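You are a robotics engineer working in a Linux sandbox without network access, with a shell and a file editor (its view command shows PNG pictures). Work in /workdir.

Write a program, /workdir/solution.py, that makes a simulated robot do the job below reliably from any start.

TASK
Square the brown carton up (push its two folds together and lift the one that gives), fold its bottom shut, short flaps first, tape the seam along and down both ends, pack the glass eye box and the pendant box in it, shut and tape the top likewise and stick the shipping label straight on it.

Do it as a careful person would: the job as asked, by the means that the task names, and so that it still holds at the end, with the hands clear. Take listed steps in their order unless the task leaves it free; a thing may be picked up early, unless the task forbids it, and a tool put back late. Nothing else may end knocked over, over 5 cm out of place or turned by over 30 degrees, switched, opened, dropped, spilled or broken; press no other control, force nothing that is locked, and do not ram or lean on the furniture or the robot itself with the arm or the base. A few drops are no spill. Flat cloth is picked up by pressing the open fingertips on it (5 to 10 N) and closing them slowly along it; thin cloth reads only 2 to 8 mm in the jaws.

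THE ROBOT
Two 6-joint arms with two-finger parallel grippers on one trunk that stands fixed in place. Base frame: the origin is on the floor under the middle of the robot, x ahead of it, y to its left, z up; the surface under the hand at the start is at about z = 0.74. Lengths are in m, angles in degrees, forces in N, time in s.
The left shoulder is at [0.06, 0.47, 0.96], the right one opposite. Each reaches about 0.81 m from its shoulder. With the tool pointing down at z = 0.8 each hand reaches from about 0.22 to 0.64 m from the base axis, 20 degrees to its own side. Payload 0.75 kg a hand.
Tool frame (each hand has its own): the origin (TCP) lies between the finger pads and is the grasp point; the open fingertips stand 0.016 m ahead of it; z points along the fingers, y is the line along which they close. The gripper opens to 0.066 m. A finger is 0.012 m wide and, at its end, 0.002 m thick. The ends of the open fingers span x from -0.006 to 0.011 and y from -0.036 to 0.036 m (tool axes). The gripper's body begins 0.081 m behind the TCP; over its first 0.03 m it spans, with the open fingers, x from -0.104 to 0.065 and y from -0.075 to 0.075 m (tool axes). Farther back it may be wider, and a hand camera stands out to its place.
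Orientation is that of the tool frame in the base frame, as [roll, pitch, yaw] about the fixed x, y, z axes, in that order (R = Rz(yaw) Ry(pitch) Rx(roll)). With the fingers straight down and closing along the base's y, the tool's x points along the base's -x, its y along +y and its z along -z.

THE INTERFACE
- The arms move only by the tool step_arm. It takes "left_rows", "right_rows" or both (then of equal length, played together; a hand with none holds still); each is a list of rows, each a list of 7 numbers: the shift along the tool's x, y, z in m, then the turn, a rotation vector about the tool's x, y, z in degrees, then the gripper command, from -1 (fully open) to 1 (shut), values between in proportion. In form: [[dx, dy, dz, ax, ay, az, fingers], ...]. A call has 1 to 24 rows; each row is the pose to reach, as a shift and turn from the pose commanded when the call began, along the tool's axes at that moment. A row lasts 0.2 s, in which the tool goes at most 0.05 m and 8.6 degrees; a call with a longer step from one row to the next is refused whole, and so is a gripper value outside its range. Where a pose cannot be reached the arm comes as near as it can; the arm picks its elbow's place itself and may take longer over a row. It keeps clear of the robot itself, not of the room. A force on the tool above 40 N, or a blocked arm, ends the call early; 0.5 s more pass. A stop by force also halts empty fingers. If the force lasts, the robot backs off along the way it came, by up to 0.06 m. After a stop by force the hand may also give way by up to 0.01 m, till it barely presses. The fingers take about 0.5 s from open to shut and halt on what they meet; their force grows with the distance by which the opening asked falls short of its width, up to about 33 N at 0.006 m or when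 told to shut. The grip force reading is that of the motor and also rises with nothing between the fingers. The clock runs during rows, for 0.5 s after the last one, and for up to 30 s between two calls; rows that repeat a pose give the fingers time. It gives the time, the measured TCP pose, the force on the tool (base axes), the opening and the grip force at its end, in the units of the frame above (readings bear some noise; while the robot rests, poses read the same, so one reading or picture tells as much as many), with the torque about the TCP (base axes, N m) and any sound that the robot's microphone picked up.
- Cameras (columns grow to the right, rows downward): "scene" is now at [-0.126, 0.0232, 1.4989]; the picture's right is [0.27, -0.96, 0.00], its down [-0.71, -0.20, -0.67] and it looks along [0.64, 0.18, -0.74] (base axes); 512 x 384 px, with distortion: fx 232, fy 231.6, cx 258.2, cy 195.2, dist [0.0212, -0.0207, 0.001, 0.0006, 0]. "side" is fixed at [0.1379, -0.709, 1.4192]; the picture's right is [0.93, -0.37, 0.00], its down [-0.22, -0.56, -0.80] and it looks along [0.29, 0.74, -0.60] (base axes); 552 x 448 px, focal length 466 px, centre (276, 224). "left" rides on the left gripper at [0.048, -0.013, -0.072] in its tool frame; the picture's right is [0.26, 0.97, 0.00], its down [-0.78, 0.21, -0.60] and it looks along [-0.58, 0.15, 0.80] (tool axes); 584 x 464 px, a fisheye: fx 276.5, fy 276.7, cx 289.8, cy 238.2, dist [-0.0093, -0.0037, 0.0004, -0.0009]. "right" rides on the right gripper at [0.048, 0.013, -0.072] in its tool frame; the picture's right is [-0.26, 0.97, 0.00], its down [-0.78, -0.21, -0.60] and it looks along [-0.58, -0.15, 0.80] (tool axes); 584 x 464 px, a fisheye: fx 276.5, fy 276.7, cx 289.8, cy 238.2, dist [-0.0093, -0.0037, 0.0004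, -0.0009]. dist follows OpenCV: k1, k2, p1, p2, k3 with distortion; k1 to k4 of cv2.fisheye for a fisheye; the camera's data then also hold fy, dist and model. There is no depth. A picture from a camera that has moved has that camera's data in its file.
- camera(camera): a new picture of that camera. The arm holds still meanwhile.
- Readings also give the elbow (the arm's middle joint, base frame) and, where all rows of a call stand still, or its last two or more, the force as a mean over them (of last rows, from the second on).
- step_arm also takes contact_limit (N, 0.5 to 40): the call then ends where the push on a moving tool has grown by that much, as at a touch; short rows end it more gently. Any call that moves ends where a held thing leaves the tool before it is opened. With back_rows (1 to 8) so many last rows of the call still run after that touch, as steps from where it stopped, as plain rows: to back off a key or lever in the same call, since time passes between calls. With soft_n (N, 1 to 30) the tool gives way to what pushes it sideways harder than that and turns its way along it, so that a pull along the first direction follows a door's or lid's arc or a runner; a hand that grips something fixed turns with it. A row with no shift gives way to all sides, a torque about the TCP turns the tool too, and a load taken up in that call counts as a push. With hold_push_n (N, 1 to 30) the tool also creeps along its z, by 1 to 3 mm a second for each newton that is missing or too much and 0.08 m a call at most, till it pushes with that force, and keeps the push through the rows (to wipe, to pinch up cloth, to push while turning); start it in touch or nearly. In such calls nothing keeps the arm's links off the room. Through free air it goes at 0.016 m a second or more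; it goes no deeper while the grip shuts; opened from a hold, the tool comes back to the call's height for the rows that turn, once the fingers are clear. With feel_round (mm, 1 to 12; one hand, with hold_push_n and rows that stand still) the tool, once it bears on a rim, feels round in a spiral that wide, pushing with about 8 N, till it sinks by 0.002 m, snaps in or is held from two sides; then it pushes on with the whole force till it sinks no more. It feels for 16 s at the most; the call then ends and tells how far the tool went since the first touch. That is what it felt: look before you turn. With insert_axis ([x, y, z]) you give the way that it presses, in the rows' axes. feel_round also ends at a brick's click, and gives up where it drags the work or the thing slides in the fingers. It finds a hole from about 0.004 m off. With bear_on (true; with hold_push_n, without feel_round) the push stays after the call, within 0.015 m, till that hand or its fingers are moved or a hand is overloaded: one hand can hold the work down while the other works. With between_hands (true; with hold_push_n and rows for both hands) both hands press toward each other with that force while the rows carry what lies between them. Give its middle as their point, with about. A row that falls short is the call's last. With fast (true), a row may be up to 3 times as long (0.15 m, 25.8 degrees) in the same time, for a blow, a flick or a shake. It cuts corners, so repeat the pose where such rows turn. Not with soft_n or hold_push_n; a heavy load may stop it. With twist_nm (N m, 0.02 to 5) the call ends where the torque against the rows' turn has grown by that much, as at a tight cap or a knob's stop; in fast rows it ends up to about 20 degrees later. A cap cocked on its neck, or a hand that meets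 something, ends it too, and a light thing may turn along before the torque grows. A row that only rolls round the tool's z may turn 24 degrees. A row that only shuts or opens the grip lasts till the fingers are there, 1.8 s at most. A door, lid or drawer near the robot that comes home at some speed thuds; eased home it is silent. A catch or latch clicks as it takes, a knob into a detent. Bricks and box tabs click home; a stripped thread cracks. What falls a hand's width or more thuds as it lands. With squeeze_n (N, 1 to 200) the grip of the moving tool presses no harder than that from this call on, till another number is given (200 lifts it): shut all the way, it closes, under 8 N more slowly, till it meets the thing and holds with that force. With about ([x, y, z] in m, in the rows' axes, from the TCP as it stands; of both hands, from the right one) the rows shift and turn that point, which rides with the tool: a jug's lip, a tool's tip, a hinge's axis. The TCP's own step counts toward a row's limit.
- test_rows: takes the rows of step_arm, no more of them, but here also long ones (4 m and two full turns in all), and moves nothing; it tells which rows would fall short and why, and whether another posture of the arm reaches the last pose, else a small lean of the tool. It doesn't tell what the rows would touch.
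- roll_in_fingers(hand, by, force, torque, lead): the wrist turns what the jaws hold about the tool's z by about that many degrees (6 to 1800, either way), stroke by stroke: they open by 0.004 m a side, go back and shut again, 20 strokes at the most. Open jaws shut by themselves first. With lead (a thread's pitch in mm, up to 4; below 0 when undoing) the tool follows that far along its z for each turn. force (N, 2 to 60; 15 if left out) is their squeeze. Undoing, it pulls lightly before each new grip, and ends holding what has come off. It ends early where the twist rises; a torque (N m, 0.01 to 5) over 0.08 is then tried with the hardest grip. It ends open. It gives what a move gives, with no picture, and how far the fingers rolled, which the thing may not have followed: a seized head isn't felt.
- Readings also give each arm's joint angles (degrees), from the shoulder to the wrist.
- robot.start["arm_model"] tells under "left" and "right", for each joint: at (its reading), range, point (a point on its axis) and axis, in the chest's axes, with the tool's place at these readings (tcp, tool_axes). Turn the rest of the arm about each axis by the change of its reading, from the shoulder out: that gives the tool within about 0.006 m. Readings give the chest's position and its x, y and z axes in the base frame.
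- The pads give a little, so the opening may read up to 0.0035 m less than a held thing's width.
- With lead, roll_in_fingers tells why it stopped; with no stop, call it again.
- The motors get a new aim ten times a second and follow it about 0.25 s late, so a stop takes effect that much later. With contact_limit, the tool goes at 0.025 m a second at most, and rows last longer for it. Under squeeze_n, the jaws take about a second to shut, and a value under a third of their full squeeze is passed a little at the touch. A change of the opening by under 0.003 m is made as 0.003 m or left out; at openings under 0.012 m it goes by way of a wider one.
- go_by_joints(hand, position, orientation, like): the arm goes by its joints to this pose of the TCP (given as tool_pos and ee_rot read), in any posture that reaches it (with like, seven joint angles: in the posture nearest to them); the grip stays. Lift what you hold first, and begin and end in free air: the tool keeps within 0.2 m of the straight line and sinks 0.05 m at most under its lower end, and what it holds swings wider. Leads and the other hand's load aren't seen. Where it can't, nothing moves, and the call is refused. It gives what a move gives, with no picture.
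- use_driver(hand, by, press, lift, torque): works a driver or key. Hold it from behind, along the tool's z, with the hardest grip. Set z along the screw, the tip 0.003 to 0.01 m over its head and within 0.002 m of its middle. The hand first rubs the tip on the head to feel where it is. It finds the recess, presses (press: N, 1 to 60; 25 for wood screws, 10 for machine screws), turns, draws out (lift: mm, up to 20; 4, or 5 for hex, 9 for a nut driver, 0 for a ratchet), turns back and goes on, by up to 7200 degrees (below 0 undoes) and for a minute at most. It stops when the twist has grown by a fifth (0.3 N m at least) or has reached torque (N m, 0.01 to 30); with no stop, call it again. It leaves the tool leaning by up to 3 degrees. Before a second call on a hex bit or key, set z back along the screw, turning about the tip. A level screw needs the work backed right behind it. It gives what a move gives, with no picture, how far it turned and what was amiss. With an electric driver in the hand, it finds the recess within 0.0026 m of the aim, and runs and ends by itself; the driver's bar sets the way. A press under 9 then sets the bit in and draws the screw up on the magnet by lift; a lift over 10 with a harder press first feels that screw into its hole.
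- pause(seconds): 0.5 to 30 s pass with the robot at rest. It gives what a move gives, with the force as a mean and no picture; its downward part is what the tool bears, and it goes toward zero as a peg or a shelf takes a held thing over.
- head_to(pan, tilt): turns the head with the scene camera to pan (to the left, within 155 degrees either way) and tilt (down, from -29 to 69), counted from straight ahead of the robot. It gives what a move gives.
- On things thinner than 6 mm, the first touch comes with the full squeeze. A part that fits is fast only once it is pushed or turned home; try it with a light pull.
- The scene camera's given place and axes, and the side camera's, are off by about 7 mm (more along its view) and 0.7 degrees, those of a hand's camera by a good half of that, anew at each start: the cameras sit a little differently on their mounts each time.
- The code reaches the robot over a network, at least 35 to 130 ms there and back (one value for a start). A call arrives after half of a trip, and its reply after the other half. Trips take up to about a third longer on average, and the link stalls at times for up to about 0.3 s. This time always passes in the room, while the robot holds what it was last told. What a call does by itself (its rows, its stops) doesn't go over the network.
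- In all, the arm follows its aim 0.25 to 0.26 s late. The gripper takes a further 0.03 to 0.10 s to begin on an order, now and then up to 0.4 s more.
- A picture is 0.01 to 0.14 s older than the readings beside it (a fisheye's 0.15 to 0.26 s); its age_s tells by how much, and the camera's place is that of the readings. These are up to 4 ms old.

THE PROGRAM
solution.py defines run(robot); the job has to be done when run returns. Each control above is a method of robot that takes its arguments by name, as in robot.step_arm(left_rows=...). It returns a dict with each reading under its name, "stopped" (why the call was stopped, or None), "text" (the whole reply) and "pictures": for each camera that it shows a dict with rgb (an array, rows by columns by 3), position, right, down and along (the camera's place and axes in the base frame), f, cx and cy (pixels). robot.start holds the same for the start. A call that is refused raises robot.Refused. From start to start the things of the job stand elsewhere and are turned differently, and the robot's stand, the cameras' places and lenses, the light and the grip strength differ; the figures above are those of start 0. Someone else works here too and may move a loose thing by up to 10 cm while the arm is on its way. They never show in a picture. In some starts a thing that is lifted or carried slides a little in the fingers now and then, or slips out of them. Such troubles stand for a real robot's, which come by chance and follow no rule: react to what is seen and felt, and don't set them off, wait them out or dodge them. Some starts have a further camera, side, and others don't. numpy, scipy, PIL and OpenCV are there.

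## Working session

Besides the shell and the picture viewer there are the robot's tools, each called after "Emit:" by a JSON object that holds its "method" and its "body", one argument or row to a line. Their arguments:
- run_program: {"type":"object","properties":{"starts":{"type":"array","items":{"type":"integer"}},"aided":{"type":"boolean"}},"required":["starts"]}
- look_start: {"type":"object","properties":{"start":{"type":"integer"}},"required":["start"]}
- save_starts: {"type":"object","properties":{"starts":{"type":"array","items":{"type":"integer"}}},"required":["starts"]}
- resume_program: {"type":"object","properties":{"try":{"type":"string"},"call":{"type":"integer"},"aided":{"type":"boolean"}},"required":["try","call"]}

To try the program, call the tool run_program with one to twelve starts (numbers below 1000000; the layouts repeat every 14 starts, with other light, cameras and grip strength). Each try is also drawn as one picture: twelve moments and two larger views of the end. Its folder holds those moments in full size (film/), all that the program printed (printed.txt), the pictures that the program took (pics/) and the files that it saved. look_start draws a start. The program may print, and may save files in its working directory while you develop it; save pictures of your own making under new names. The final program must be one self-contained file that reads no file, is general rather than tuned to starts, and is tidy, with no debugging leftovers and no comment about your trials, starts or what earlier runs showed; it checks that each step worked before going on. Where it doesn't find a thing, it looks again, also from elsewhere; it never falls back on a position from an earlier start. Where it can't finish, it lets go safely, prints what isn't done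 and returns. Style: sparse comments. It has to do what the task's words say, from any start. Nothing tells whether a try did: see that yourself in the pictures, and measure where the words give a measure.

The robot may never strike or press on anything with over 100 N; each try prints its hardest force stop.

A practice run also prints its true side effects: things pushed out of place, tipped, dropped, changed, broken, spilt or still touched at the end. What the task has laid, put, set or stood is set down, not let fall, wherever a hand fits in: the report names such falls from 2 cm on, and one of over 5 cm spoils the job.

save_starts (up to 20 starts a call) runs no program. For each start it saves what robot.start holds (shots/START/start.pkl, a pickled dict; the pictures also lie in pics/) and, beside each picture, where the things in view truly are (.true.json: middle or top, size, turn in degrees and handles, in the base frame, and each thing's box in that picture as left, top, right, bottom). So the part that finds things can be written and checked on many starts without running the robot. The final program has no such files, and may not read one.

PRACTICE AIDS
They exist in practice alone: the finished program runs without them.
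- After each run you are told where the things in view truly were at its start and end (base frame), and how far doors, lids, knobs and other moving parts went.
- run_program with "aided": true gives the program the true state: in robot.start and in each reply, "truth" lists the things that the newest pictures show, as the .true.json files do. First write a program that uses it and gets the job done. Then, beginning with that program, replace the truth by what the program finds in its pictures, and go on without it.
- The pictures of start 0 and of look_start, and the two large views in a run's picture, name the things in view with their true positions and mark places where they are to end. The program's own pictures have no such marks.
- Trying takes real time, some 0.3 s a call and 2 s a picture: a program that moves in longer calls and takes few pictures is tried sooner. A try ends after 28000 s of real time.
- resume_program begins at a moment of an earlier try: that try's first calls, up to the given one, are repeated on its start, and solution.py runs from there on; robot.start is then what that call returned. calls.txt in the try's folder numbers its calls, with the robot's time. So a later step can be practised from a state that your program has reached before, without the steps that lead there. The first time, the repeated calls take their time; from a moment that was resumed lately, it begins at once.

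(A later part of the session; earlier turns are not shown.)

View /workdir/tmp/all_a.png

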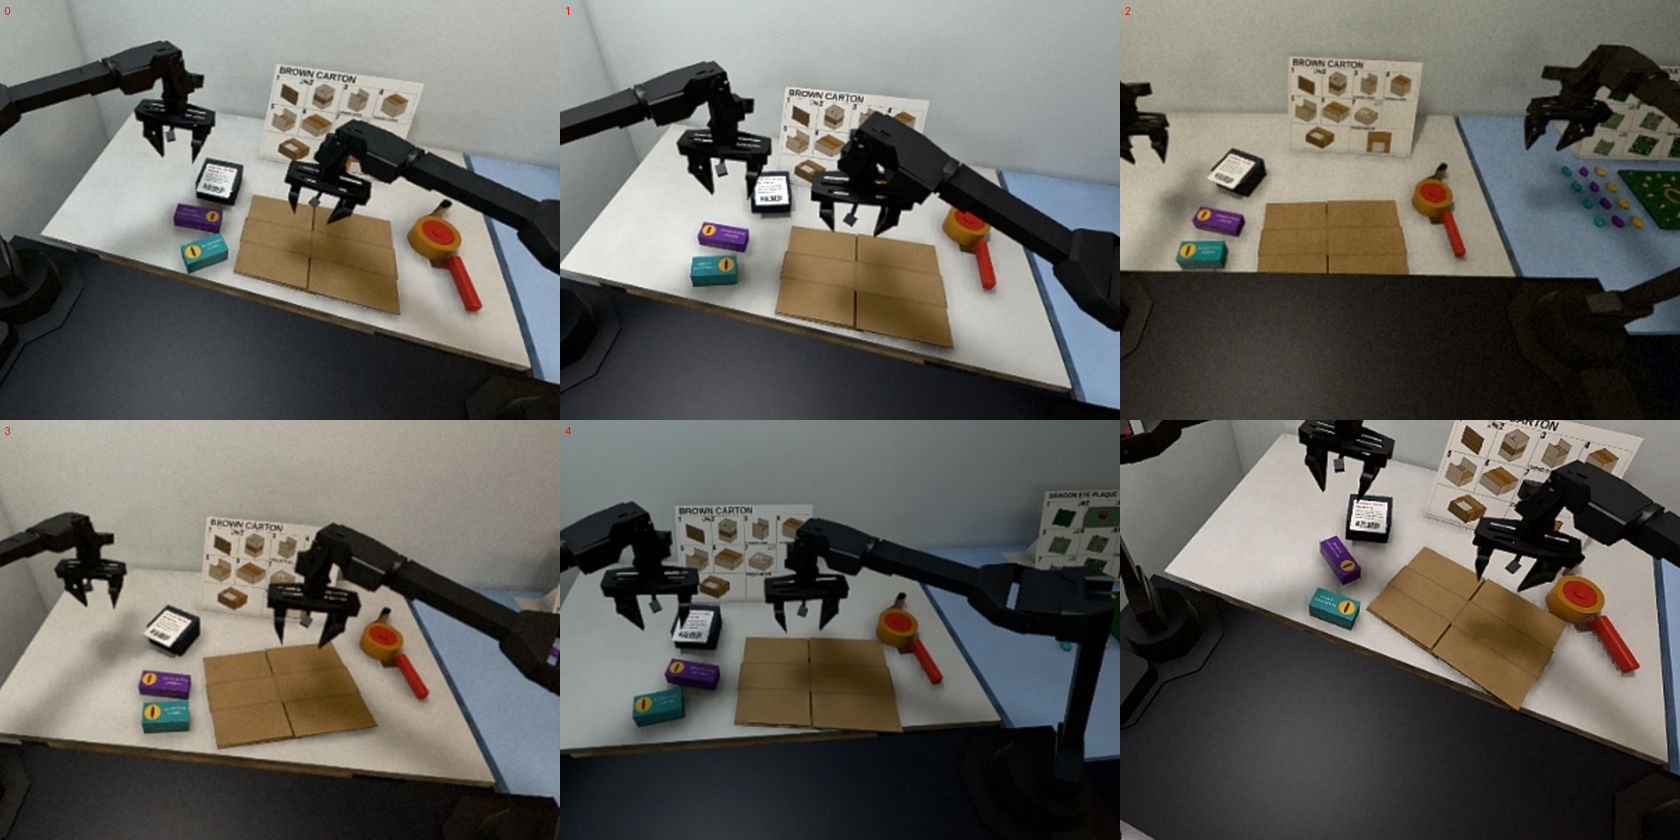

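View /workdir/tmp/all_b.png

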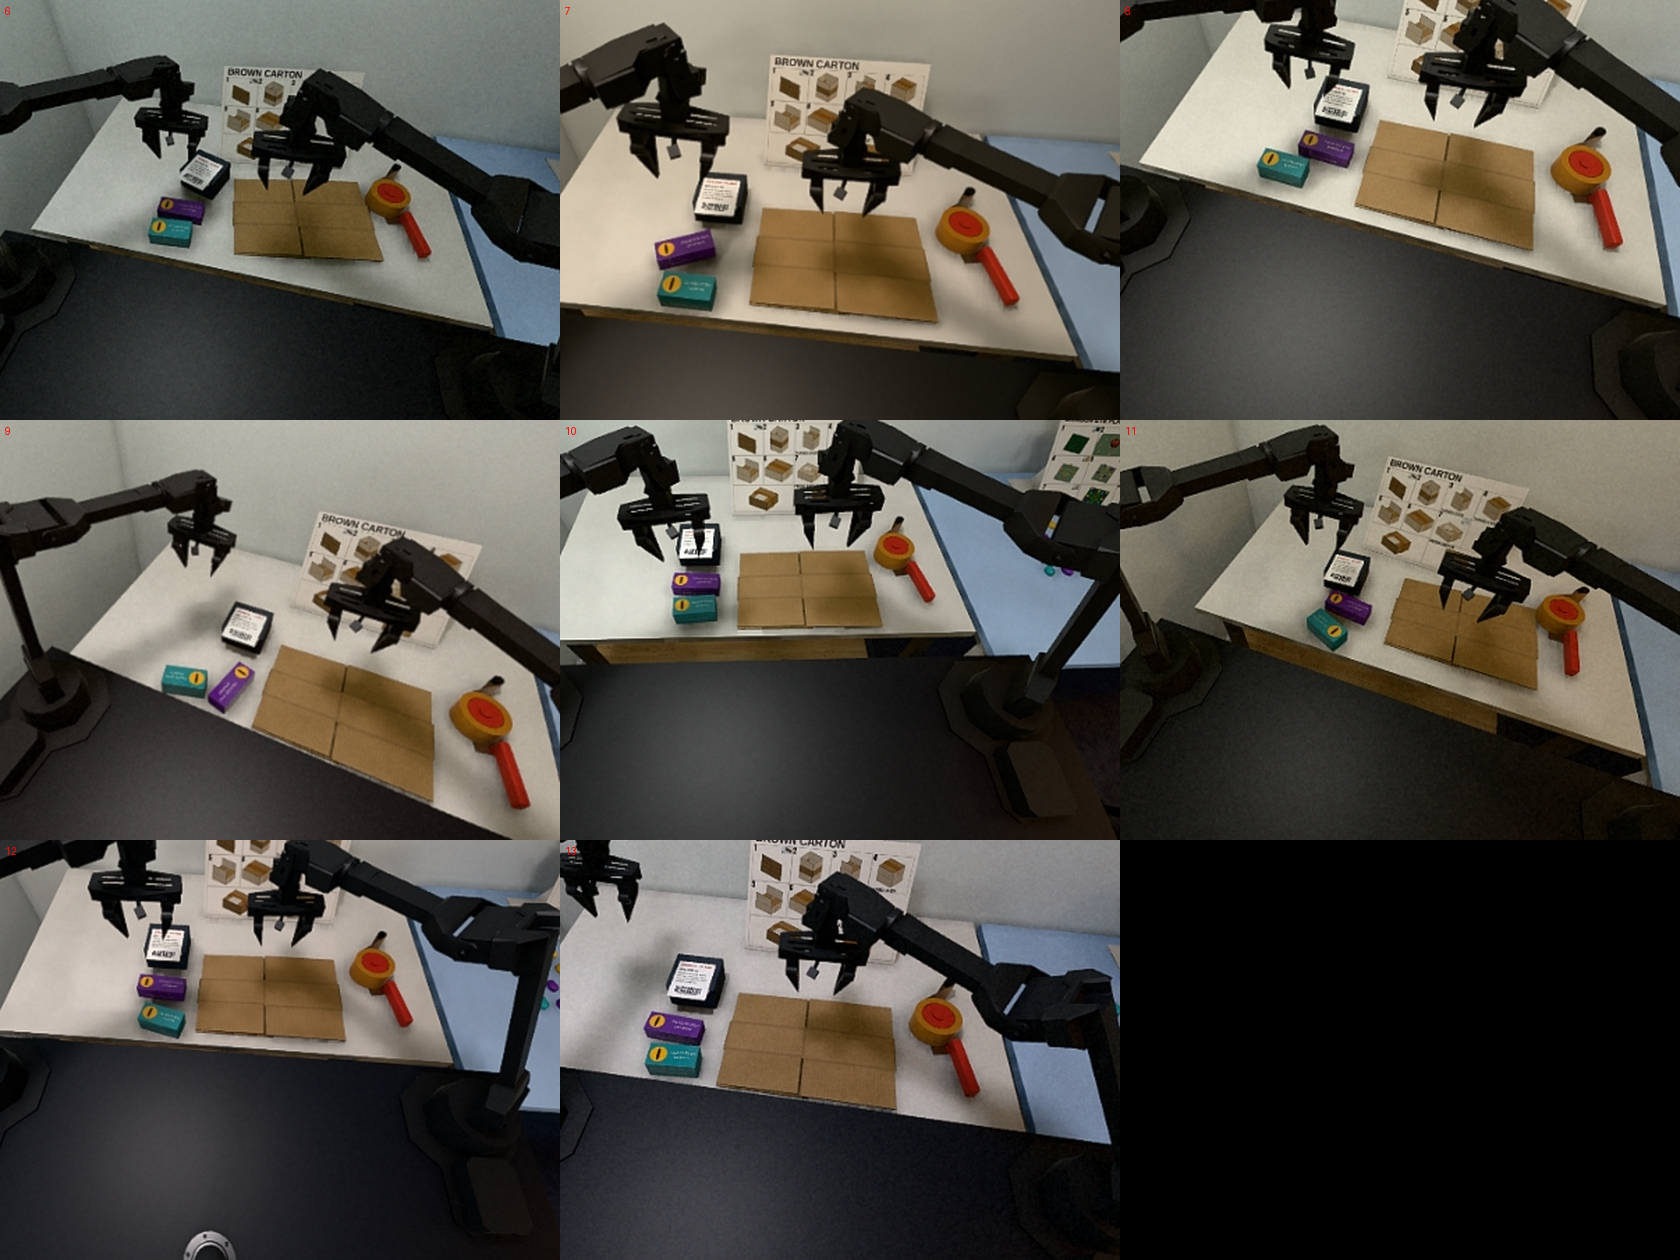

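```bash
mkdir -p /workdir/dev && cd /workdir/dev && cat > e0.py <<'EOF'
import numpy as np, time, pickle
from scipy.spatial.transform import Rotation as Rot

def rpy(a): return Rot.from_euler('xyz', a, degrees=True).as_matrix()
def frame(z, y):
    z=np.array(z,float); z/=np.linalg.norm(z); y=np.array(y,float); y-=z*(y@z); y/=np.linalg.norm(y)
    return np.c_[np.cross(y,z),y,z]
class B:
    def __init__(s, robot):
        s.r=robot; s.last=robot.start
        s.p={h:np.array(robot.start[h+'_tool_pos']) for h in('left','right')}
        s.R={h:rpy(robot.start[h+'_ee_rot']) for h in('left','right')}
        s.g={'left':-1,'right':-1}
    def move(s,h,p,R=None,g=None,v=0.04,**kw):
        p=np.array(p,float); R=s.R[h] if R is None else R
        g=s.g[h] if g is None else g
        while True:
            d=s.R[h].T@(p-s.p[h]); w=Rot.from_matrix(s.R[h].T@R).as_rotvec(degrees=True)
            n=max(1,int(np.ceil(max(np.linalg.norm(d)/v,np.linalg.norm(w)/8))))
            m=min(n,24)
            rows=[[*(d*i/n),*(w*i/n),g] for i in range(1,m+1)]
            o=s.r.step_arm(**{h+'_rows':rows},**kw)
            s.p[h]=s.p[h]+s.R[h]@d*m/n; s.R[h]=s.R[h]@Rot.from_rotvec(w*m/n,degrees=True).as_matrix(); s.g[h]=g
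            s.last=o
            if m==n: break
        print(h,'cmd',p.round(4),'got',o[h+'_tool_pos'],'rot err',Rot.from_matrix(rpy(o[h+'_ee_rot'])@R.T).as_rotvec(degrees=True).round(1),'F',o[h+'_ft_force'],o['stopped'],o['clock'])
        return o
def run(robot):
    print([k for k in dir(robot) if not k.startswith('_')])
    b=B(robot)
    D=frame([0,0,-1],[0,1,0])
    o=b.move('right',[0.40,-0.3,1.0],D)
    print(o['text']); print(o.keys(), o['pictures'].keys())
    o=robot.camera(camera='scene'); print(o['text'])
    b.move('right',[0.50,-0.42,0.92],D); robot.camera(camera='right')
    b.move('right',[0.50,-0.42,0.86],frame([-0.5,0,-1],[0,1,0])); robot.camera(camera='right')
    b.move('right',[0.57,-0.42,0.85],frame([-0.5,0,-1],[0,1,0])); robot.camera(camera='right')
    b.move('right',[0.57,-0.38,0.85],frame([0,0,-1],[0,1,0])); robot.camera(camera='right')
    b.move('right',[0.50,-0.3,0.95],D)
    b.move('right',[0.60,-0.15,0.95],frame([0.4,0,-1],[0,1,0])); robot.camera(camera='right')
    b.move('right',[0.64,-0.06,0.93],frame([0.4,0.1,-1],[0,1,0])); robot.camera(camera='right')
    b.move('right',[0.64,-0.22,0.93],frame([0.4,0.1,-1],[0,1,0])); robot.camera(camera='right')
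    b.move('left',[0.45,0.18,0.90],D); robot.camera(camera='left')
    b.move('left',[0.42,0.18,0.85],frame([0.7,0,-1],[0,1,0])); robot.camera(camera='left')
    o=robot.test_rows(left_rows=[[0,0,0.5,0,0,0,-1]]); print(o)
    o=robot.head_to(pan=0,tilt=50); print(o['text'], o['pictures'].keys())
EOF
cp e0.py ../solution.py
```

```text
(no output)
```

Emit:
{"method": "run_program", "body": {
  "starts": [0],
  "aided": true
}}

```text
start 0: the program ran to its end; ended at 19 s after 23 calls; force stops 0; side effects: none; picture: runs/002_start0/film.png
truly, at the start (base frame, m): brown carton middle [0.412, -0.028, 0.742], turned -90.0 degrees; glass eye box middle [0.297, 0.156, 0.765], turned -52.0 degrees; brown carton inside top [0.375, -0.028, 0.836], turned -90.0 degrees; pendant box middle [0.402, 0.206, 0.76], turned 94.0 degrees; shipping label middle [0.51, 0.18, 0.815], turned -90.0 degrees; brown carton left bottom flap middle [0.326, -0.015, 0.749], turned to 0.0 degrees (shut 90.0, open 0.0); brown carton front bottom flap middle [0.322, -0.028, 0.742], turned to 0.0 degrees (shut 90.0, open 0.0); brown carton left wall middle [0.412, -0.015, 0.749], turned to 2.0 degrees (shut 90.0, open 0.0); brown carton back bottom flap middle [0.322, -0.212, 0.752], turned to 0.0 degrees (shut 90.0, open 0.0); brown carton back wall middle [0.412, -0.212, 0.752], turned to 178.0 degrees (shut 90.0, open 0.0); brown carton right bottom flap middle [0.326, -0.225, 0.745], turned to -0.0 degrees (shut 90.0, open 0.0); brown carton left top flap middle [0.498, -0.015, 0.749], turned to 0.0 degrees (shut 90.0, open 0.0); brown carton front top flap middle [0.502, -0.028, 0.742], turned to 0.0 degrees (shut 90.0, open 0.0); brown carton right wall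 middle [0.412, -0.225, 0.745], turned to 2.0 degrees (shut 90.0, open 0.0); brown carton back top flap middle [0.502, -0.212, 0.752], turned to 0.0 degrees (shut 90.0, open 0.0); brown carton right top flap middle [0.498, -0.225, 0.745], turned to -0.0 degrees (shut 90.0, open 0.0)
truly, at the end (base frame, m): brown carton middle [0.412, -0.028, 0.742], turned -90.0 degrees; glass eye box middle [0.297, 0.156, 0.765], turned -52.0 degrees; brown carton inside top [0.375, -0.028, 0.836], turned -90.0 degrees; pendant box middle [0.402, 0.206, 0.76], turned 94.0 degrees; shipping label middle [0.51, 0.18, 0.815], turned -90.0 degrees; label feeder middle [0.536, 0.18, 0.777], turned -90.0 degrees; brown carton left wall middle [0.412, -0.015, 0.749], turned to 2.0 degrees (shut 90.0, open 0.0); brown carton back top flap middle [0.502, -0.212, 0.752], turned to 0.0 degrees (shut 90.0, open 0.0); brown carton left top flap middle [0.498, -0.015, 0.749], turned to 0.0 degrees (shut 90.0, open 0.0); brown carton right top flap middle [0.498, -0.225, 0.745], turned to -0.0 degrees (shut 90.0, open 0.0); brown carton left bottom flap middle [0.326, -0.015, 0.749], turned to 0.0 degrees (shut 90.0, open 0.0); red tape gun middle [0.474, -0.426, 0.769], turned 10.0 degrees; brown carton front top flap middle [0.502, -0.028, 0.742], turned to 0.0 degrees (shut 90.0, open 0.0); brown carton front bottom flap middle [0.322, -0.028, 0.742], turned to 0.0 degrees (shut 90.0, open 0.0); brown carton back wall middle [0.412, -0.212, 0.752], turned to 178.0 degrees (shut 90.0, open 0.0); brown carton right wall middle [0.412, -0.225, 0.745], turned to 2.0 degrees (shut 90.0, open 0.0)
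truly, parts that move: brown carton left bottom flap turns from 90 (shut) to 0 (open) degrees: 0 at the start, 0 to 0 on the way, 0 at the end; brown carton front bottom flap turns from 90 (shut) to 0 (open) degrees: 0 at the start, 0 to 0 on the way, 0 at the end; brown carton left wall turns from 90 (shut) to 0 (open) degrees: 2 at the start, 2 to 2 on the way, 2 at the end; brown carton back bottom flap turns from 90 (shut) to 0 (open) degrees: 0 at the start, 0 to 0 on the way, 0 at the end; brown carton back wall turns from 90 (shut) to 0 (open) degrees: 178 at the start, 178 to 178 on the way, 178 at the end; brown carton right bottom flap turns from 90 (shut) to 0 (open) degrees: -0 at the start, -0 to -0 on the way, -0 at the end; brown carton left top flap turns from 90 (shut) to 0 (open) degrees: 0 at the start, 0 to 0 on the way, 0 at the end; brown carton front top flap turns from 90 (shut) to 0 (open) degrees: 0 at the start, 0 to 0 on the way, 0 at the end
 [0.455, -0.212, 0.752], 'now': 0.0, 'shut_open': [90.0, 0.0]}, {'name': 'brown carton left top flap', 'centre': [0.498, -0.015, 0.749], 'handles': [[0.537, -0.015, 0.749]], 'moves': 'turns', 'axis': [0.0, 1.0, -0.03], 'pivot': [0.451, -0.015, 0.749], 'now': 0.0, 'shut_open': [90.0, 0.0]}, {'name': 'brown carton right top flap', 'centre': [0.498, -0.225, 0.745], 'handles': [[0.537, -0.225, 0.745]], 'moves': 'turns', 'axis': [0.0, -1.0, 0.03], 'pivot': [0.451, -0.225, 0.745], 'now': -0.0, 'shut_open': [90.0, 0.0]}, {'name': 'brown carton left bottom flap', 'centre': [0.326, -0.015, 0.749], 'handles': [[0.287, -0.045, 0.75]], 'moves': 'turns', 'axis': [0.0, -1.0, 0.03], 'pivot': [0.373, -0.015, 0.749], 'now': 0.0, 'shut_open': [90.0, 0.0]}, {'name': 'red tape gun', 'centre': [0.474, -0.426, 0.769], 'size':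 [0.307, 0.125, 0.058], 'yaw': 10.0, 'tilt': 0, 'foot_top_z': [0.74, 0.798], 'handles': [[0.385, -0.459, 0.769]]}, {'name': 'brown carton front top flap', 'centre': [0.502, -0.028, 0.742], 'handles': [[0.541, -0.028, 0.742]], 'moves': 'turns', 'axis': [0.0, -1.0, 0.0], 'pivot': [0.455, -0.028, 0.742], 'now': 0.0, 'shut_open': [90.0, 0.0]}, {'name': 'brown carton front bottom flap', 'centre': [0.322, -0.028, 0.742], 'handles': [[0.283, 0.006, 0.742]], 'moves': 'turns', 'axis': [0.0, 1.0, 0.0], 'pivot': [0.369, -0.028, 0.742], 'now': 0.0, 'shut_open': [90.0, 0.0]}, {'name': 'brown carton back wall', 'centre': [0.412, -0.212, 0.752], 'moves': 'turns', 'axis': [-1.0, 0.0, 0.0], 'pivot': [0.412, -0.317, 0.75], 'now': 178.0, 'shut_open': [90.0, 0.0]}, {'name': 'brown carton right wall', 'centre': [0.412, -0.225, 0.745], 'moves': 'turns', 'axis': [-1.0, 0.0, 0.0], 'pivot': [0.412, -0.133, 0.743], 'now': 2.0, 'shut_open': [90.0, 0.0]}], 'pictures': {}}
clock: 19.3
left_tool_pos: [0.421, 0.1804, 0.8458]
left_ee_rot: [179.2, 34.7, 179.8]
left_ft_force: [2.0, -2.5, -1.3]
left_moment: [0.1, 0.01, 0.09]
left_width: 0.0659
left_gripper_force: 0.0
left_joint angles: [49.7, 21.6, 0.0, 112.1, -51.9, 34.1, 90.6]
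left_elbow: [0.1669, 0.3442, 1.217]
right_tool_pos: [0.5993, -0.2932, 0.9439]
right_ee_rot: [179.1, 19.9, 179.9]
right_ft_force: [2.1, -0.1, -2.4]
right_moment: [-0.06, 0.06, 0.03]
right_width: 0.0659
right_gripper_force: 0.1
right_joint angles: [20.2, 31.5, 0.0, 68.8, -6.8, 60.9, 22.4]
right_elbow: [0.255, -0.398, 1.1851]
chest position: [-0.0001, -0.0, 0.9599]
chest axes: [[1.0, 0.0, 0.0], [0.0, 1.0, 0.0], [0.0, 0.0, 1.0]]
head pan, tilt: [0.0, 49.9] dict_keys([])
```

```bash
cd /workdir/runs/002_start0; ls . pics film; cut -c1-300 printed.txt | head -70; cat calls.txt | head -30
```

```text
.:
calls.txt
film
film.png
pics
printed.txt
solution.py

film:
00_0s.png
01_0s.png
02_2s.png
03_2s.png
04_8s.png
05_8s.png
06_14s.png
07_14s.png
08_19s.png
09_19s.png
10_19s.png
11_19s.png

pics:
000_left.json
000_left.png
000_right.json
000_right.png
000_scene.json
000_scene.png
000_side.json
000_side.png
002_scene.json
002_scene.png
004_right.json
004_right.png
006_right.json
006_right.png
008_right.json
008_right.png
011_right.json
011_right.png
014_right.json
014_right.png
016_right.json
016_right.png
019_right.json
019_right.png
021_left.json
021_left.png
023_left.json
023_left.png
['Refused', 'start']
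right cmd [ 0.4 -0.3  1. ] got [0.4038, -0.2963, 0.9939] rot err [ 0.1  0.6 -0.2] F [3.4, 1.8, 0.5] None 1.8
clock: 1.8
left_tool_pos: [0.3502, 0.2275, 1.0478]
left_ee_rot: [179.5, -0.7, 179.9]
left_ft_force: [-0.4, 0.0, 0.2]
left_moment: [0.06, 0.03, 0.04]
left_width: 0.0659
left_gripper_force: 0.1
left_joint angles: [39.8, 4.2, 0.0, 87.3, 0.1, 89.4, 39.7]
left_elbow: [0.122, 0.418, 1.2548]
right_tool_pos: [0.4038, -0.2963, 0.9939]
right_ee_rot: [179.9, -0.6, 179.8]
right_ft_force: [3.4, 1.8, 0.5]
right_moment: [-0.01, -0.03, 0.03]
right_width: 0.0659
right_gripper_force: 0.2
right_joint angles: [26.6, 6.5, 0.0, 94.6, 0.4, 79.5, 26.7]
right_elbow: [0.143, -0.4281, 1.251]
right joints allow a turn about the tool's z of: [140.0, -200.0]
chest position: [-0.0001, -0.0, 0.9599]
chest axes: [[1.0, 0.0, 0.0], [0.0, 1.0, 0.0], [0.0, 0.0, 1.0]]
head pan, tilt: [16.0, 47.9]
dict_keys(['stopped', 'text', 'clock', 'left_tool_pos', 'left_ee_rot', 'left_ft_force', 'left_moment', 'left_width', 'left_gripper_force', 'left_joint angles', 'left_elbow', 'right_tool_pos', 'right_ee_rot', 'right_ft_force', 'right_moment', 'right_width', 'right_gripper_force', 'right_joint angles'
taken
right cmd [ 0.5  -0.42  0.92] got [0.4998, -0.4173, 0.9193] rot err [ 0.7  0.8 -0.1] F [-4.7, -0.9, -0.2] None 3.6
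right cmd [ 0.5  -0.42  0.86] got [0.4983, -0.4165, 0.86] rot err [ 0.8 -0.1 -0.1] F [-5.5, 0.4, 0.0] None 5.1
right cmd [ 0.57 -0.42  0.85] got [0.568, -0.4176, 0.8462] rot err [1.  0.7 0. ] F [-4.7, 0.0, 0.3] None 6.4
right cmd [ 0.57 -0.38  0.85] got [0.5679, -0.3765, 0.8452] rot err [1.  0.7 0.1] F [3.8, 0.3, -0.1] None 8.1
right cmd [ 0.5  -0.3   0.95] got [0.5006, -0.2961, 0.9431] rot err [0.7 0.7 0.3] F [5.5, 2.4, -0.5] None 9.6
right cmd [ 0.6  -0.15  0.95] got [0.5999, -0.1484, 0.9542] rot err [0.5 0.1 0.2] F [-2.1, -1.7, -0.9] None 11.5
right cmd [ 0.64 -0.06  0.93] got [0.6074, -0.1354, 0.9436] rot err [-4.3  1.  -1.8] F [-0.8, -1.1, 0.3] None 12.4
right cmd [ 0.64 -0.22  0.93] got [0.6002, -0.2935, 0.9435] rot err [-4.3  1.9 -1.7] F [4.2, 1.9, -0.2] None 14.3
left cmd [0.45 0.18 0.9 ] got [0.4467, 0.1826, 0.9001] rot err [ 0.2  0.5 -0.3] F [-3.5, 3.0, 0.8] None 16.0
left cmd [0.42 0.18 0.85] got [0.4207, 0.18, 0.8456] rot err [0.4 0.5 0.6] F [2.5, -2.8, -2.5] None 17.8
{'stopped': None, 'text': 'left hand would fall short: row 1 (row 1: joint 2 at its end (1 is at the shoulder); short by 0.214 m and 0.0 degrees; no clear posture reaches the last pose from here)', 'left hand would fall short': 'row 1 (row 1: joint 2 at its end (1 is at the shoulder); short by 0.214
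clock: 19.3
left_tool_pos: [0.421, 0.1804, 0.8458]
left_ee_rot: [179.2, 34.7, 179.8]
left_ft_force: [2.0, -2.5, -1.3]
left_moment: [0.1, 0.01, 0.09]
left_width: 0.0659
left_gripper_force: 0.0
left_joint angles: [49.7, 21.6, 0.0, 112.1, -51.9, 34.1, 90.6]
left_elbow: [0.1669, 0.3442, 1.217]
right_tool_pos: [0.5993, -0.2932, 0.9439]
right_ee_rot: [179.1, 19.9, 179.9]
right_ft_force: [2.1, -0.1, -2.4]
right_moment: [-0.06, 0.06, 0.03]
right_width: 0.0659
right_gripper_force: 0.1
right_joint angles: [20.2, 31.5, 0.0, 68.8, -6.8, 60.9, 22.4]
right_elbow: [0.255, -0.398, 1.1851]
chest position: [-0.0001, -0.0, 0.9599]
chest axes: [[1.0, 0.0, 0.0], [0.0, 1.0, 0.0], [0.0, 0.0, 1.0]]
head pan, tilt: [0.0, 49.9] dict_keys([])
1 1.8 s step_arm
2 1.9 s camera
3 3.6 s step_arm
4 3.7 s camera
5 5.1 s step_arm
6 5.2 s camera
7 6.4 s step_arm
8 6.5 s camera
9 8.1 s step_arm
10 8.2 s camera
11 9.6 s step_arm
12 11.5 s step_arm
13 11.6 s camera
14 12.4 s step_arm
15 12.5 s camera
16 14.3 s step_arm
17 14.4 s camera
18 16.0 s step_arm
19 16.1 s camera
20 17.8 s step_arm
21 17.9 s camera
22 18.0 s test_rows
23 19.3 s head_to
```

```bash
cd /workdir; cat > dev/mont.py <<'EOF'
#!/usr/bin/env python3
import sys,glob,os
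from PIL import Image, ImageDraw
# usage: mont.py out cols scale files...
out,cols,scale=sys.argv[1],int(sys.argv[2]),float(sys.argv[3])
fs=sys.argv[4:]
ims=[]
for f in fs:
    crop=None
    if '@' in f: f,c=f.split('@'); crop=tuple(map(int,c.split(',')))
    im=Image.open(f).convert('RGB')
    if crop: im=im.crop(crop)
    im=im.resize((int(im.width*scale),int(im.height*scale)),Image.LANCZOS)
    ImageDraw.Draw(im).text((4,4),os.path.basename(f),fill=(255,0,0))
    ims.append(im)
w=max(i.width for i in ims);h=max(i.height for i in ims)
W=Image.new('RGB',(w*min(cols,len(ims)),h*((len(ims)+cols-1)//cols)))
for i,im in enumerate(ims): W.paste(im,((i%cols)*w,(i//cols)*h))
W.save(out)
EOF
chmod +x dev/mont.py; cd runs/002_start0/pics; ../../../dev/mont.py /workdir/tmp/m.png 2 1.4 004_right.png 006_right.png 008_right.png 011_right.png;  ../../../dev/mont.py /workdir/tmp/m2.png 2 1.4 014_right.png 016_right.png 021_left.png 023_left.png; grep -o "'left hand would.*" ../printed.txt | cut -c1-600
```

```text
'left hand would fall short: row 1 (row 1: joint 2 at its end (1 is at the shoulder); short by 0.214 m and 0.0 degrees; no clear posture reaches the last pose from here)', 'left hand would fall short': 'row 1 (row 1: joint 2 at its end (1 is at the shoulder); short by 0.214 m and 0.0 degrees; no clear posture reaches the last pose from here)', 'truth': [{'name': 'brown carton', 'centre': [0.412, -0.028, 0.742], 'size': [0.21, 0.086, 0.004], 'yaw': -90.0, 'tilt': 0, 'foot_top_z': [0.74, 0.743]}, {'name': 'glass eye box', 'centre': [0.297, 0.156, 0.765], 'size': [0.11, 0.055, 0.05], 'yaw': -52.0
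```

View /workdir/tmp/m.png

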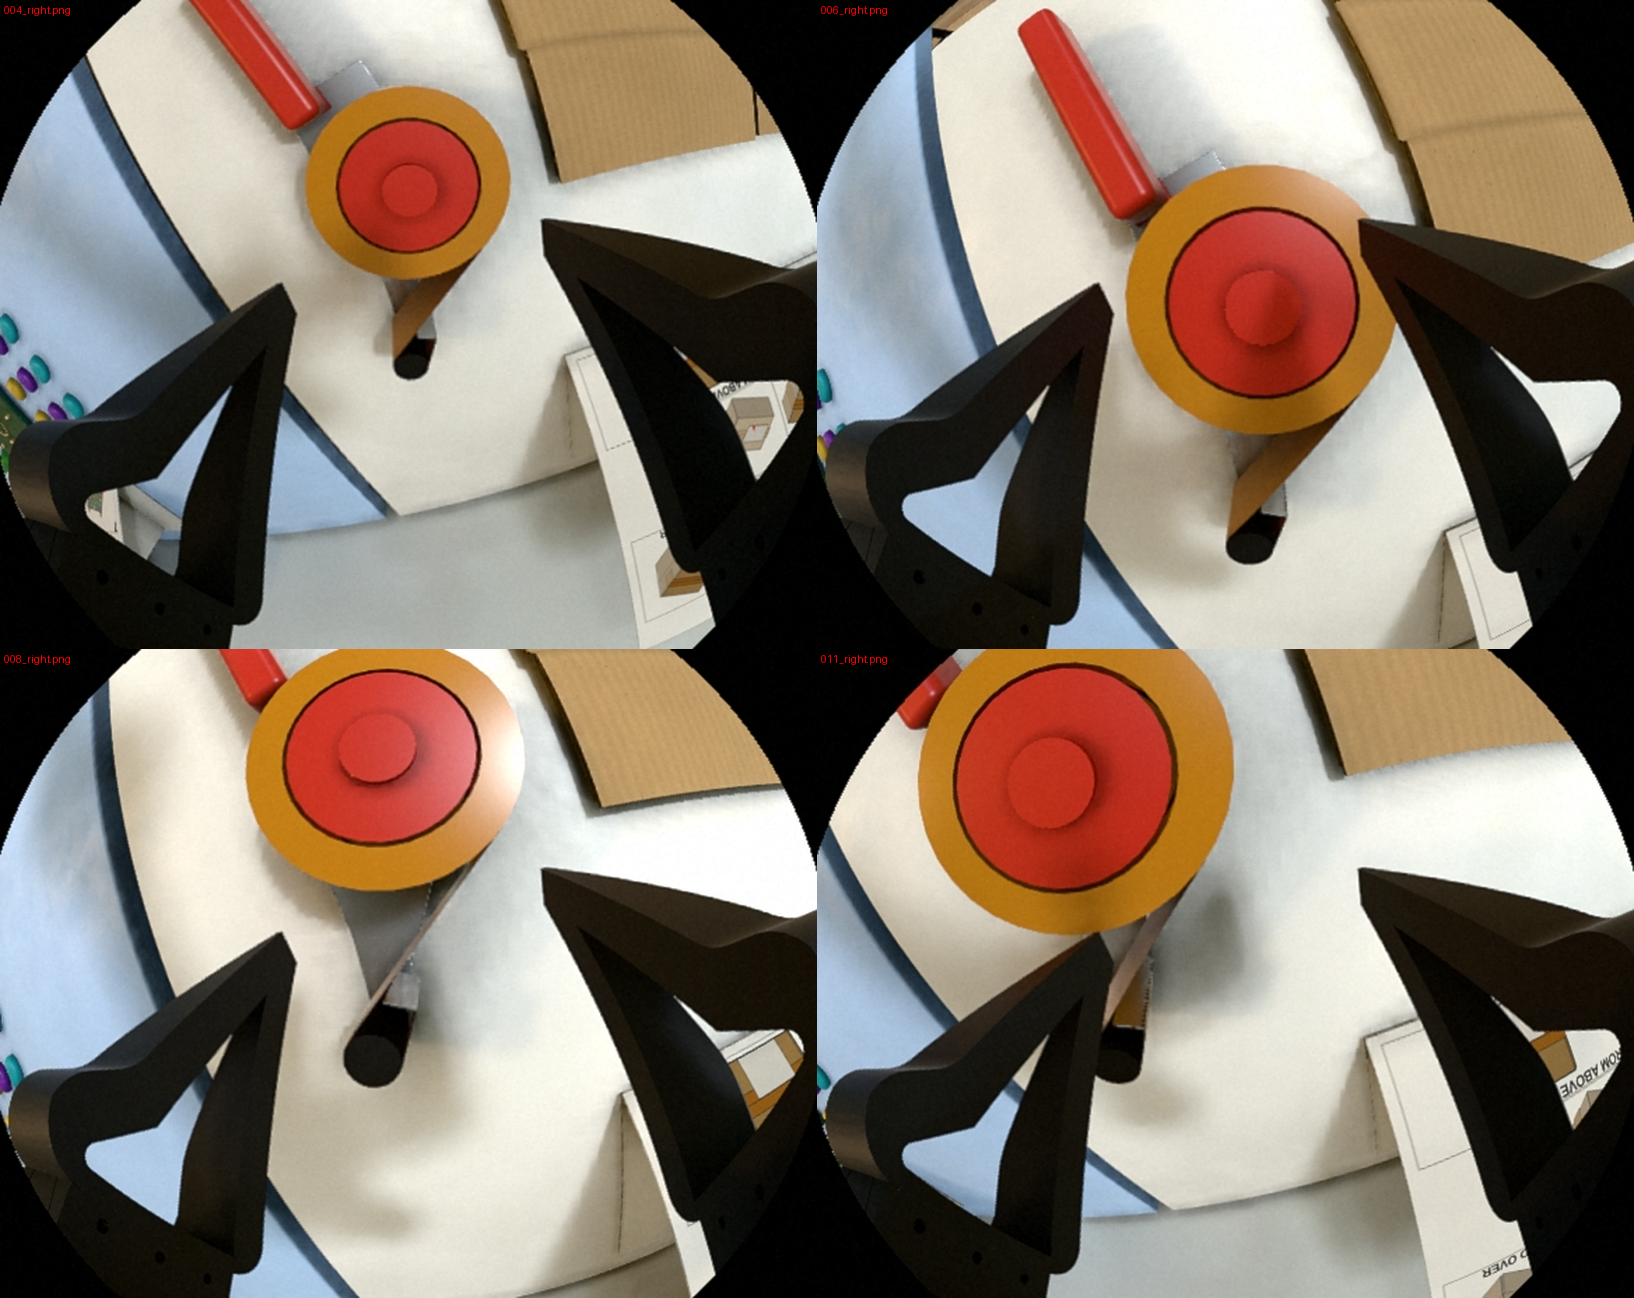

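View /workdir/tmp/m2.png

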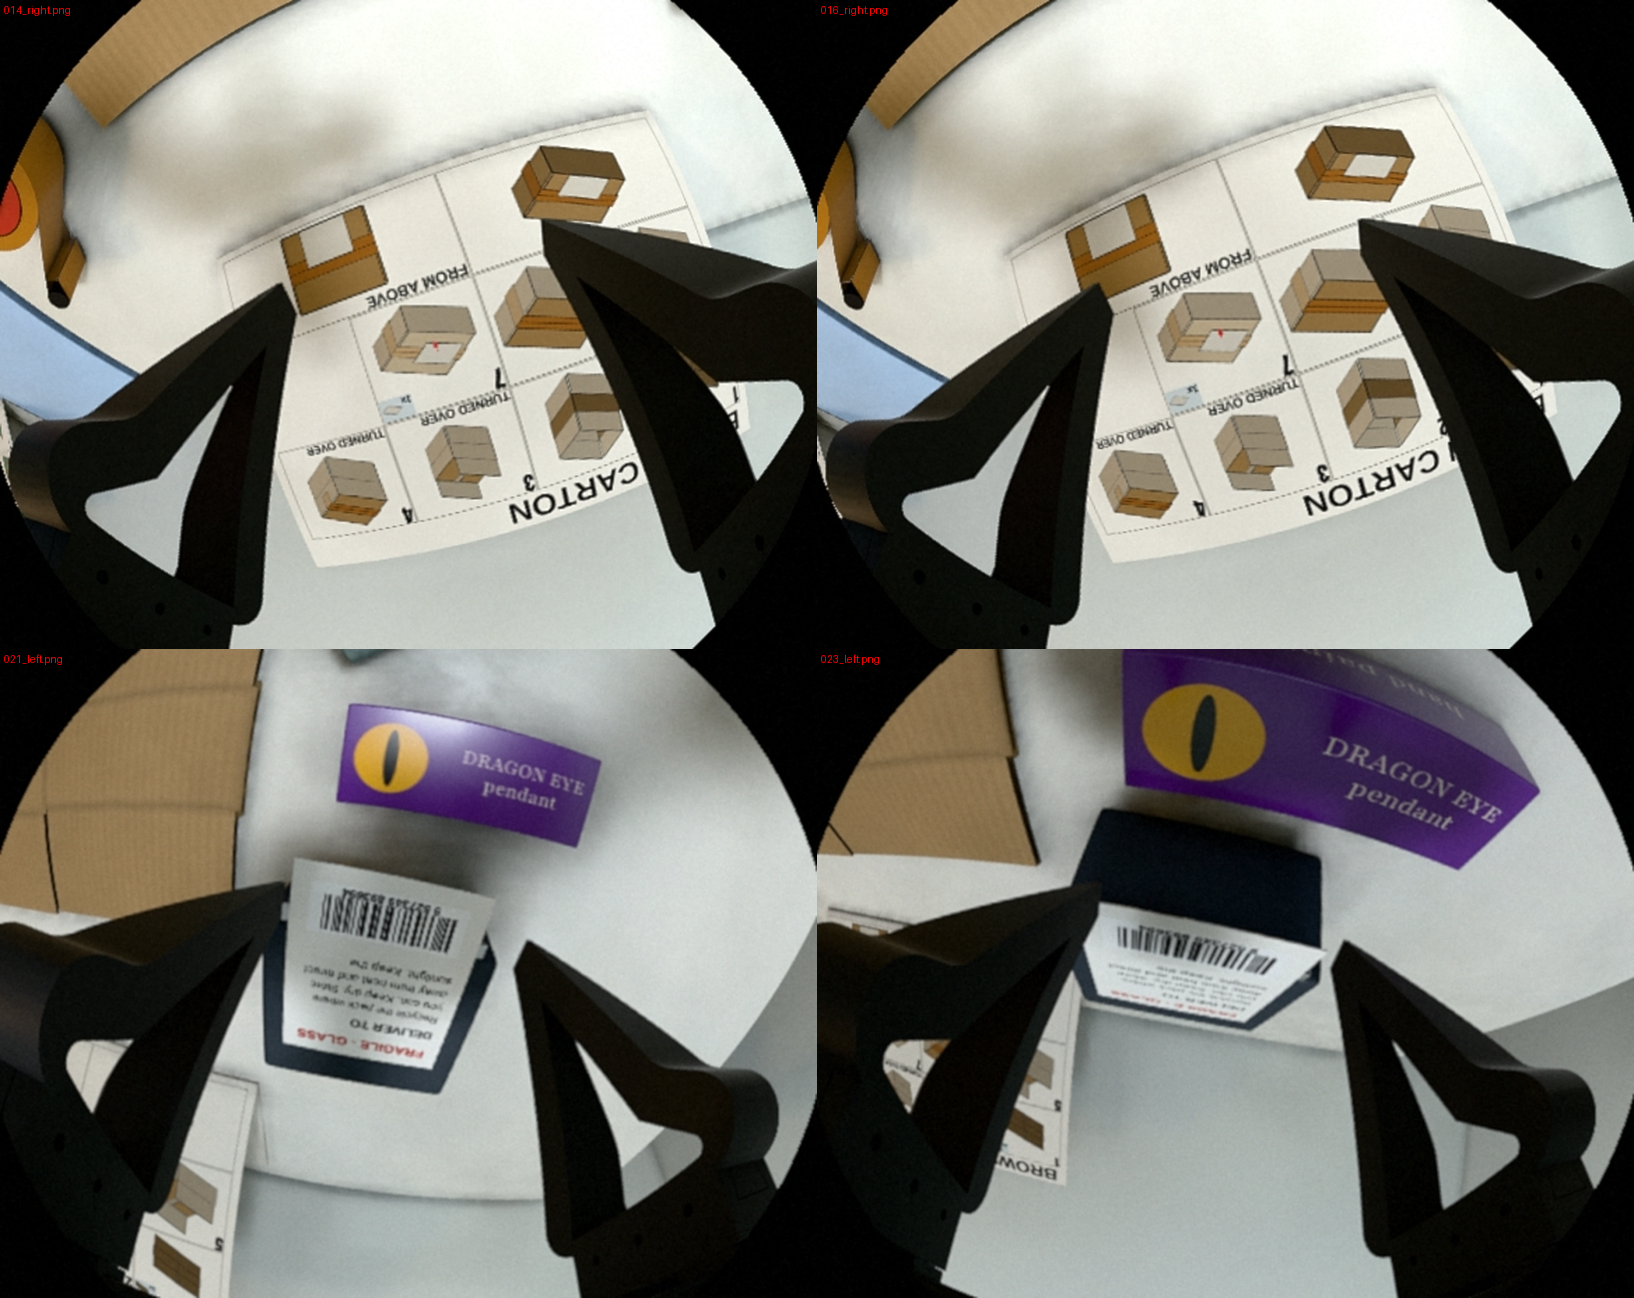

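```bash
cd /workdir; cat > dev/cam.py <<'EOF'
import numpy as np, json, cv2, pickle, os
from PIL import Image
from scipy.spatial.transform import Rotation as Rot
def load(path):
    d=json.load(open(path.replace('.png','.json')))
    d={k:(np.array(v,float) if isinstance(v,list) else v) for k,v in d.items()}
    d['rgb']=np.array(Image.open(path).convert('RGB'))
    return d
def axes(c):
    A=np.c_[c['right'],c['down'],c['along']]
    u,_,v=np.linalg.svd(A); return u@v
def project(c,P,R=None,t=None):
    R=axes(c) if R is None else R; t=c['position'] if t is None else t
    q=(np.asarray(P,float)-t)@R
    x,y,z=q[...,0],q[...,1],q[...,2]
    m=c.get('model'); k=c.get('dist')
    if m=='fisheye':
        r=np.hypot(x,y)+1e-12; th=np.arctan2(r,z); t2=th*th
        td=th*(1+t2*(k[0]+t2*(k[1]+t2*(k[2]+t2*k[3]))))
        a,b=x/r*td,y/r*td
    else:
        a,b=x/z,y/z
        if m=='radial':
            r2=a*a+b*b; s=1+r2*(k[0]+r2*(k[1]+r2*k[4]))
            a,b=a*s+2*k[2]*a*b+k[3]*(r2+2*a*a), b*s+k[2]*(r2+2*b*b)+2*k[3]*a*b
    return np.stack([c['f']*a+c['cx'],c.get('fy',c['f'])*b+c['cy']],-1)
def ray(c,uv,R=None):
    R=axes(c) if R is None else R
    uv=np.asarray(uv,float)
    a=(uv[...,0]-c['cx'])/c['f']; b=(uv[...,1]-c['cy'])/c.get('fy',c['f'])
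    m=c.get('model'); k=c.get('dist')
    if m=='fisheye':
        td=np.hypot(a,b)+1e-12; th=td.copy()
        for _ in range(8):
            t2=th*th; th=td/(1+t2*(k[0]+t2*(k[1]+t2*(k[2]+t2*k[3]))))
        d=np.stack([np.sin(th)*a/td,np.sin(th)*b/td,np.cos(th)],-1)
    else:
        x,y=a,b
        if m=='radial':
            for _ in range(8):
                r2=x*x+y*y; s=1+r2*(k[0]+r2*(k[1]+r2*k[4]))
                x,y=(a-2*k[2]*x*y-k[3]*(r2+2*x*x))/s,(b-k[2]*(r2+2*y*y)-2*k[3]*x*y)/s
        d=np.stack([x,y,np.ones_like(x)],-1); d/=np.linalg.norm(d,axis=-1,keepdims=True)
    return d@R.T
def onplane(c,uv,z,R=None,t=None):
    t=c['position'] if t is None else t
    d=ray(c,uv,R); return t+d*((z-t[2])/d[...,2])[...,None]
def ortho(c,o,u,v,nu,nv,res,R=None,t=None):
    U,V=np.meshgrid(np.arange(nu)*res,np.arange(nv)*res)
    P=np.array(o)+U[...,None]*np.array(u)+V[...,None]*np.array(v)
    m=project(c,P,R,t).astype(np.float32)
    return cv2.remap(c['rgb'],m[...,0],m[...,1],cv2.INTER_CUBIC)
def truth(s):
    T={}
    for c in ['scene','side','right','left']:
        p=f'/workdir/shots/{s}/pics/000_{c}.true.json'
        if os.path.exists(p):
            for t in json.load(open(p))['things']: T[t['name']]=t
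    return T
EOF
cat > tmp/a.py <<'EOF'
import sys; sys.path.insert(0,'/workdir/dev')
from cam import *
ims=[]
for s in [0,1,3,4]:
    T=truth(s); c0=T['brown carton']; a=np.radians(c0['yaw']); ex=np.array([np.cos(a),np.sin(a),0]); ey=np.array([-np.sin(a),np.cos(a),0])
    row=[]
    for cn in ['scene','side','right']:
        c=load(f'/workdir/shots/{s}/pics/000_{cn}.png')
        o=np.array(c0['centre']); o[2]=0.752
        im=ortho(c,o-0.16*ex+0.18*ey,ex,-ey,500,360,0.001).copy()
        cv2.rectangle(im,(160-105,180-135),(160+289,180+135),(255,0,0),1)
        cv2.line(im,(160+79,0),(160+79,360),(255,0,0),1)
        row.append(im)
    ims.append(np.hstack(row))
Image.fromarray(np.vstack(ims)).save('/workdir/tmp/m.png')
EOF
python3 tmp/a.py
```

```text
(no output)
```

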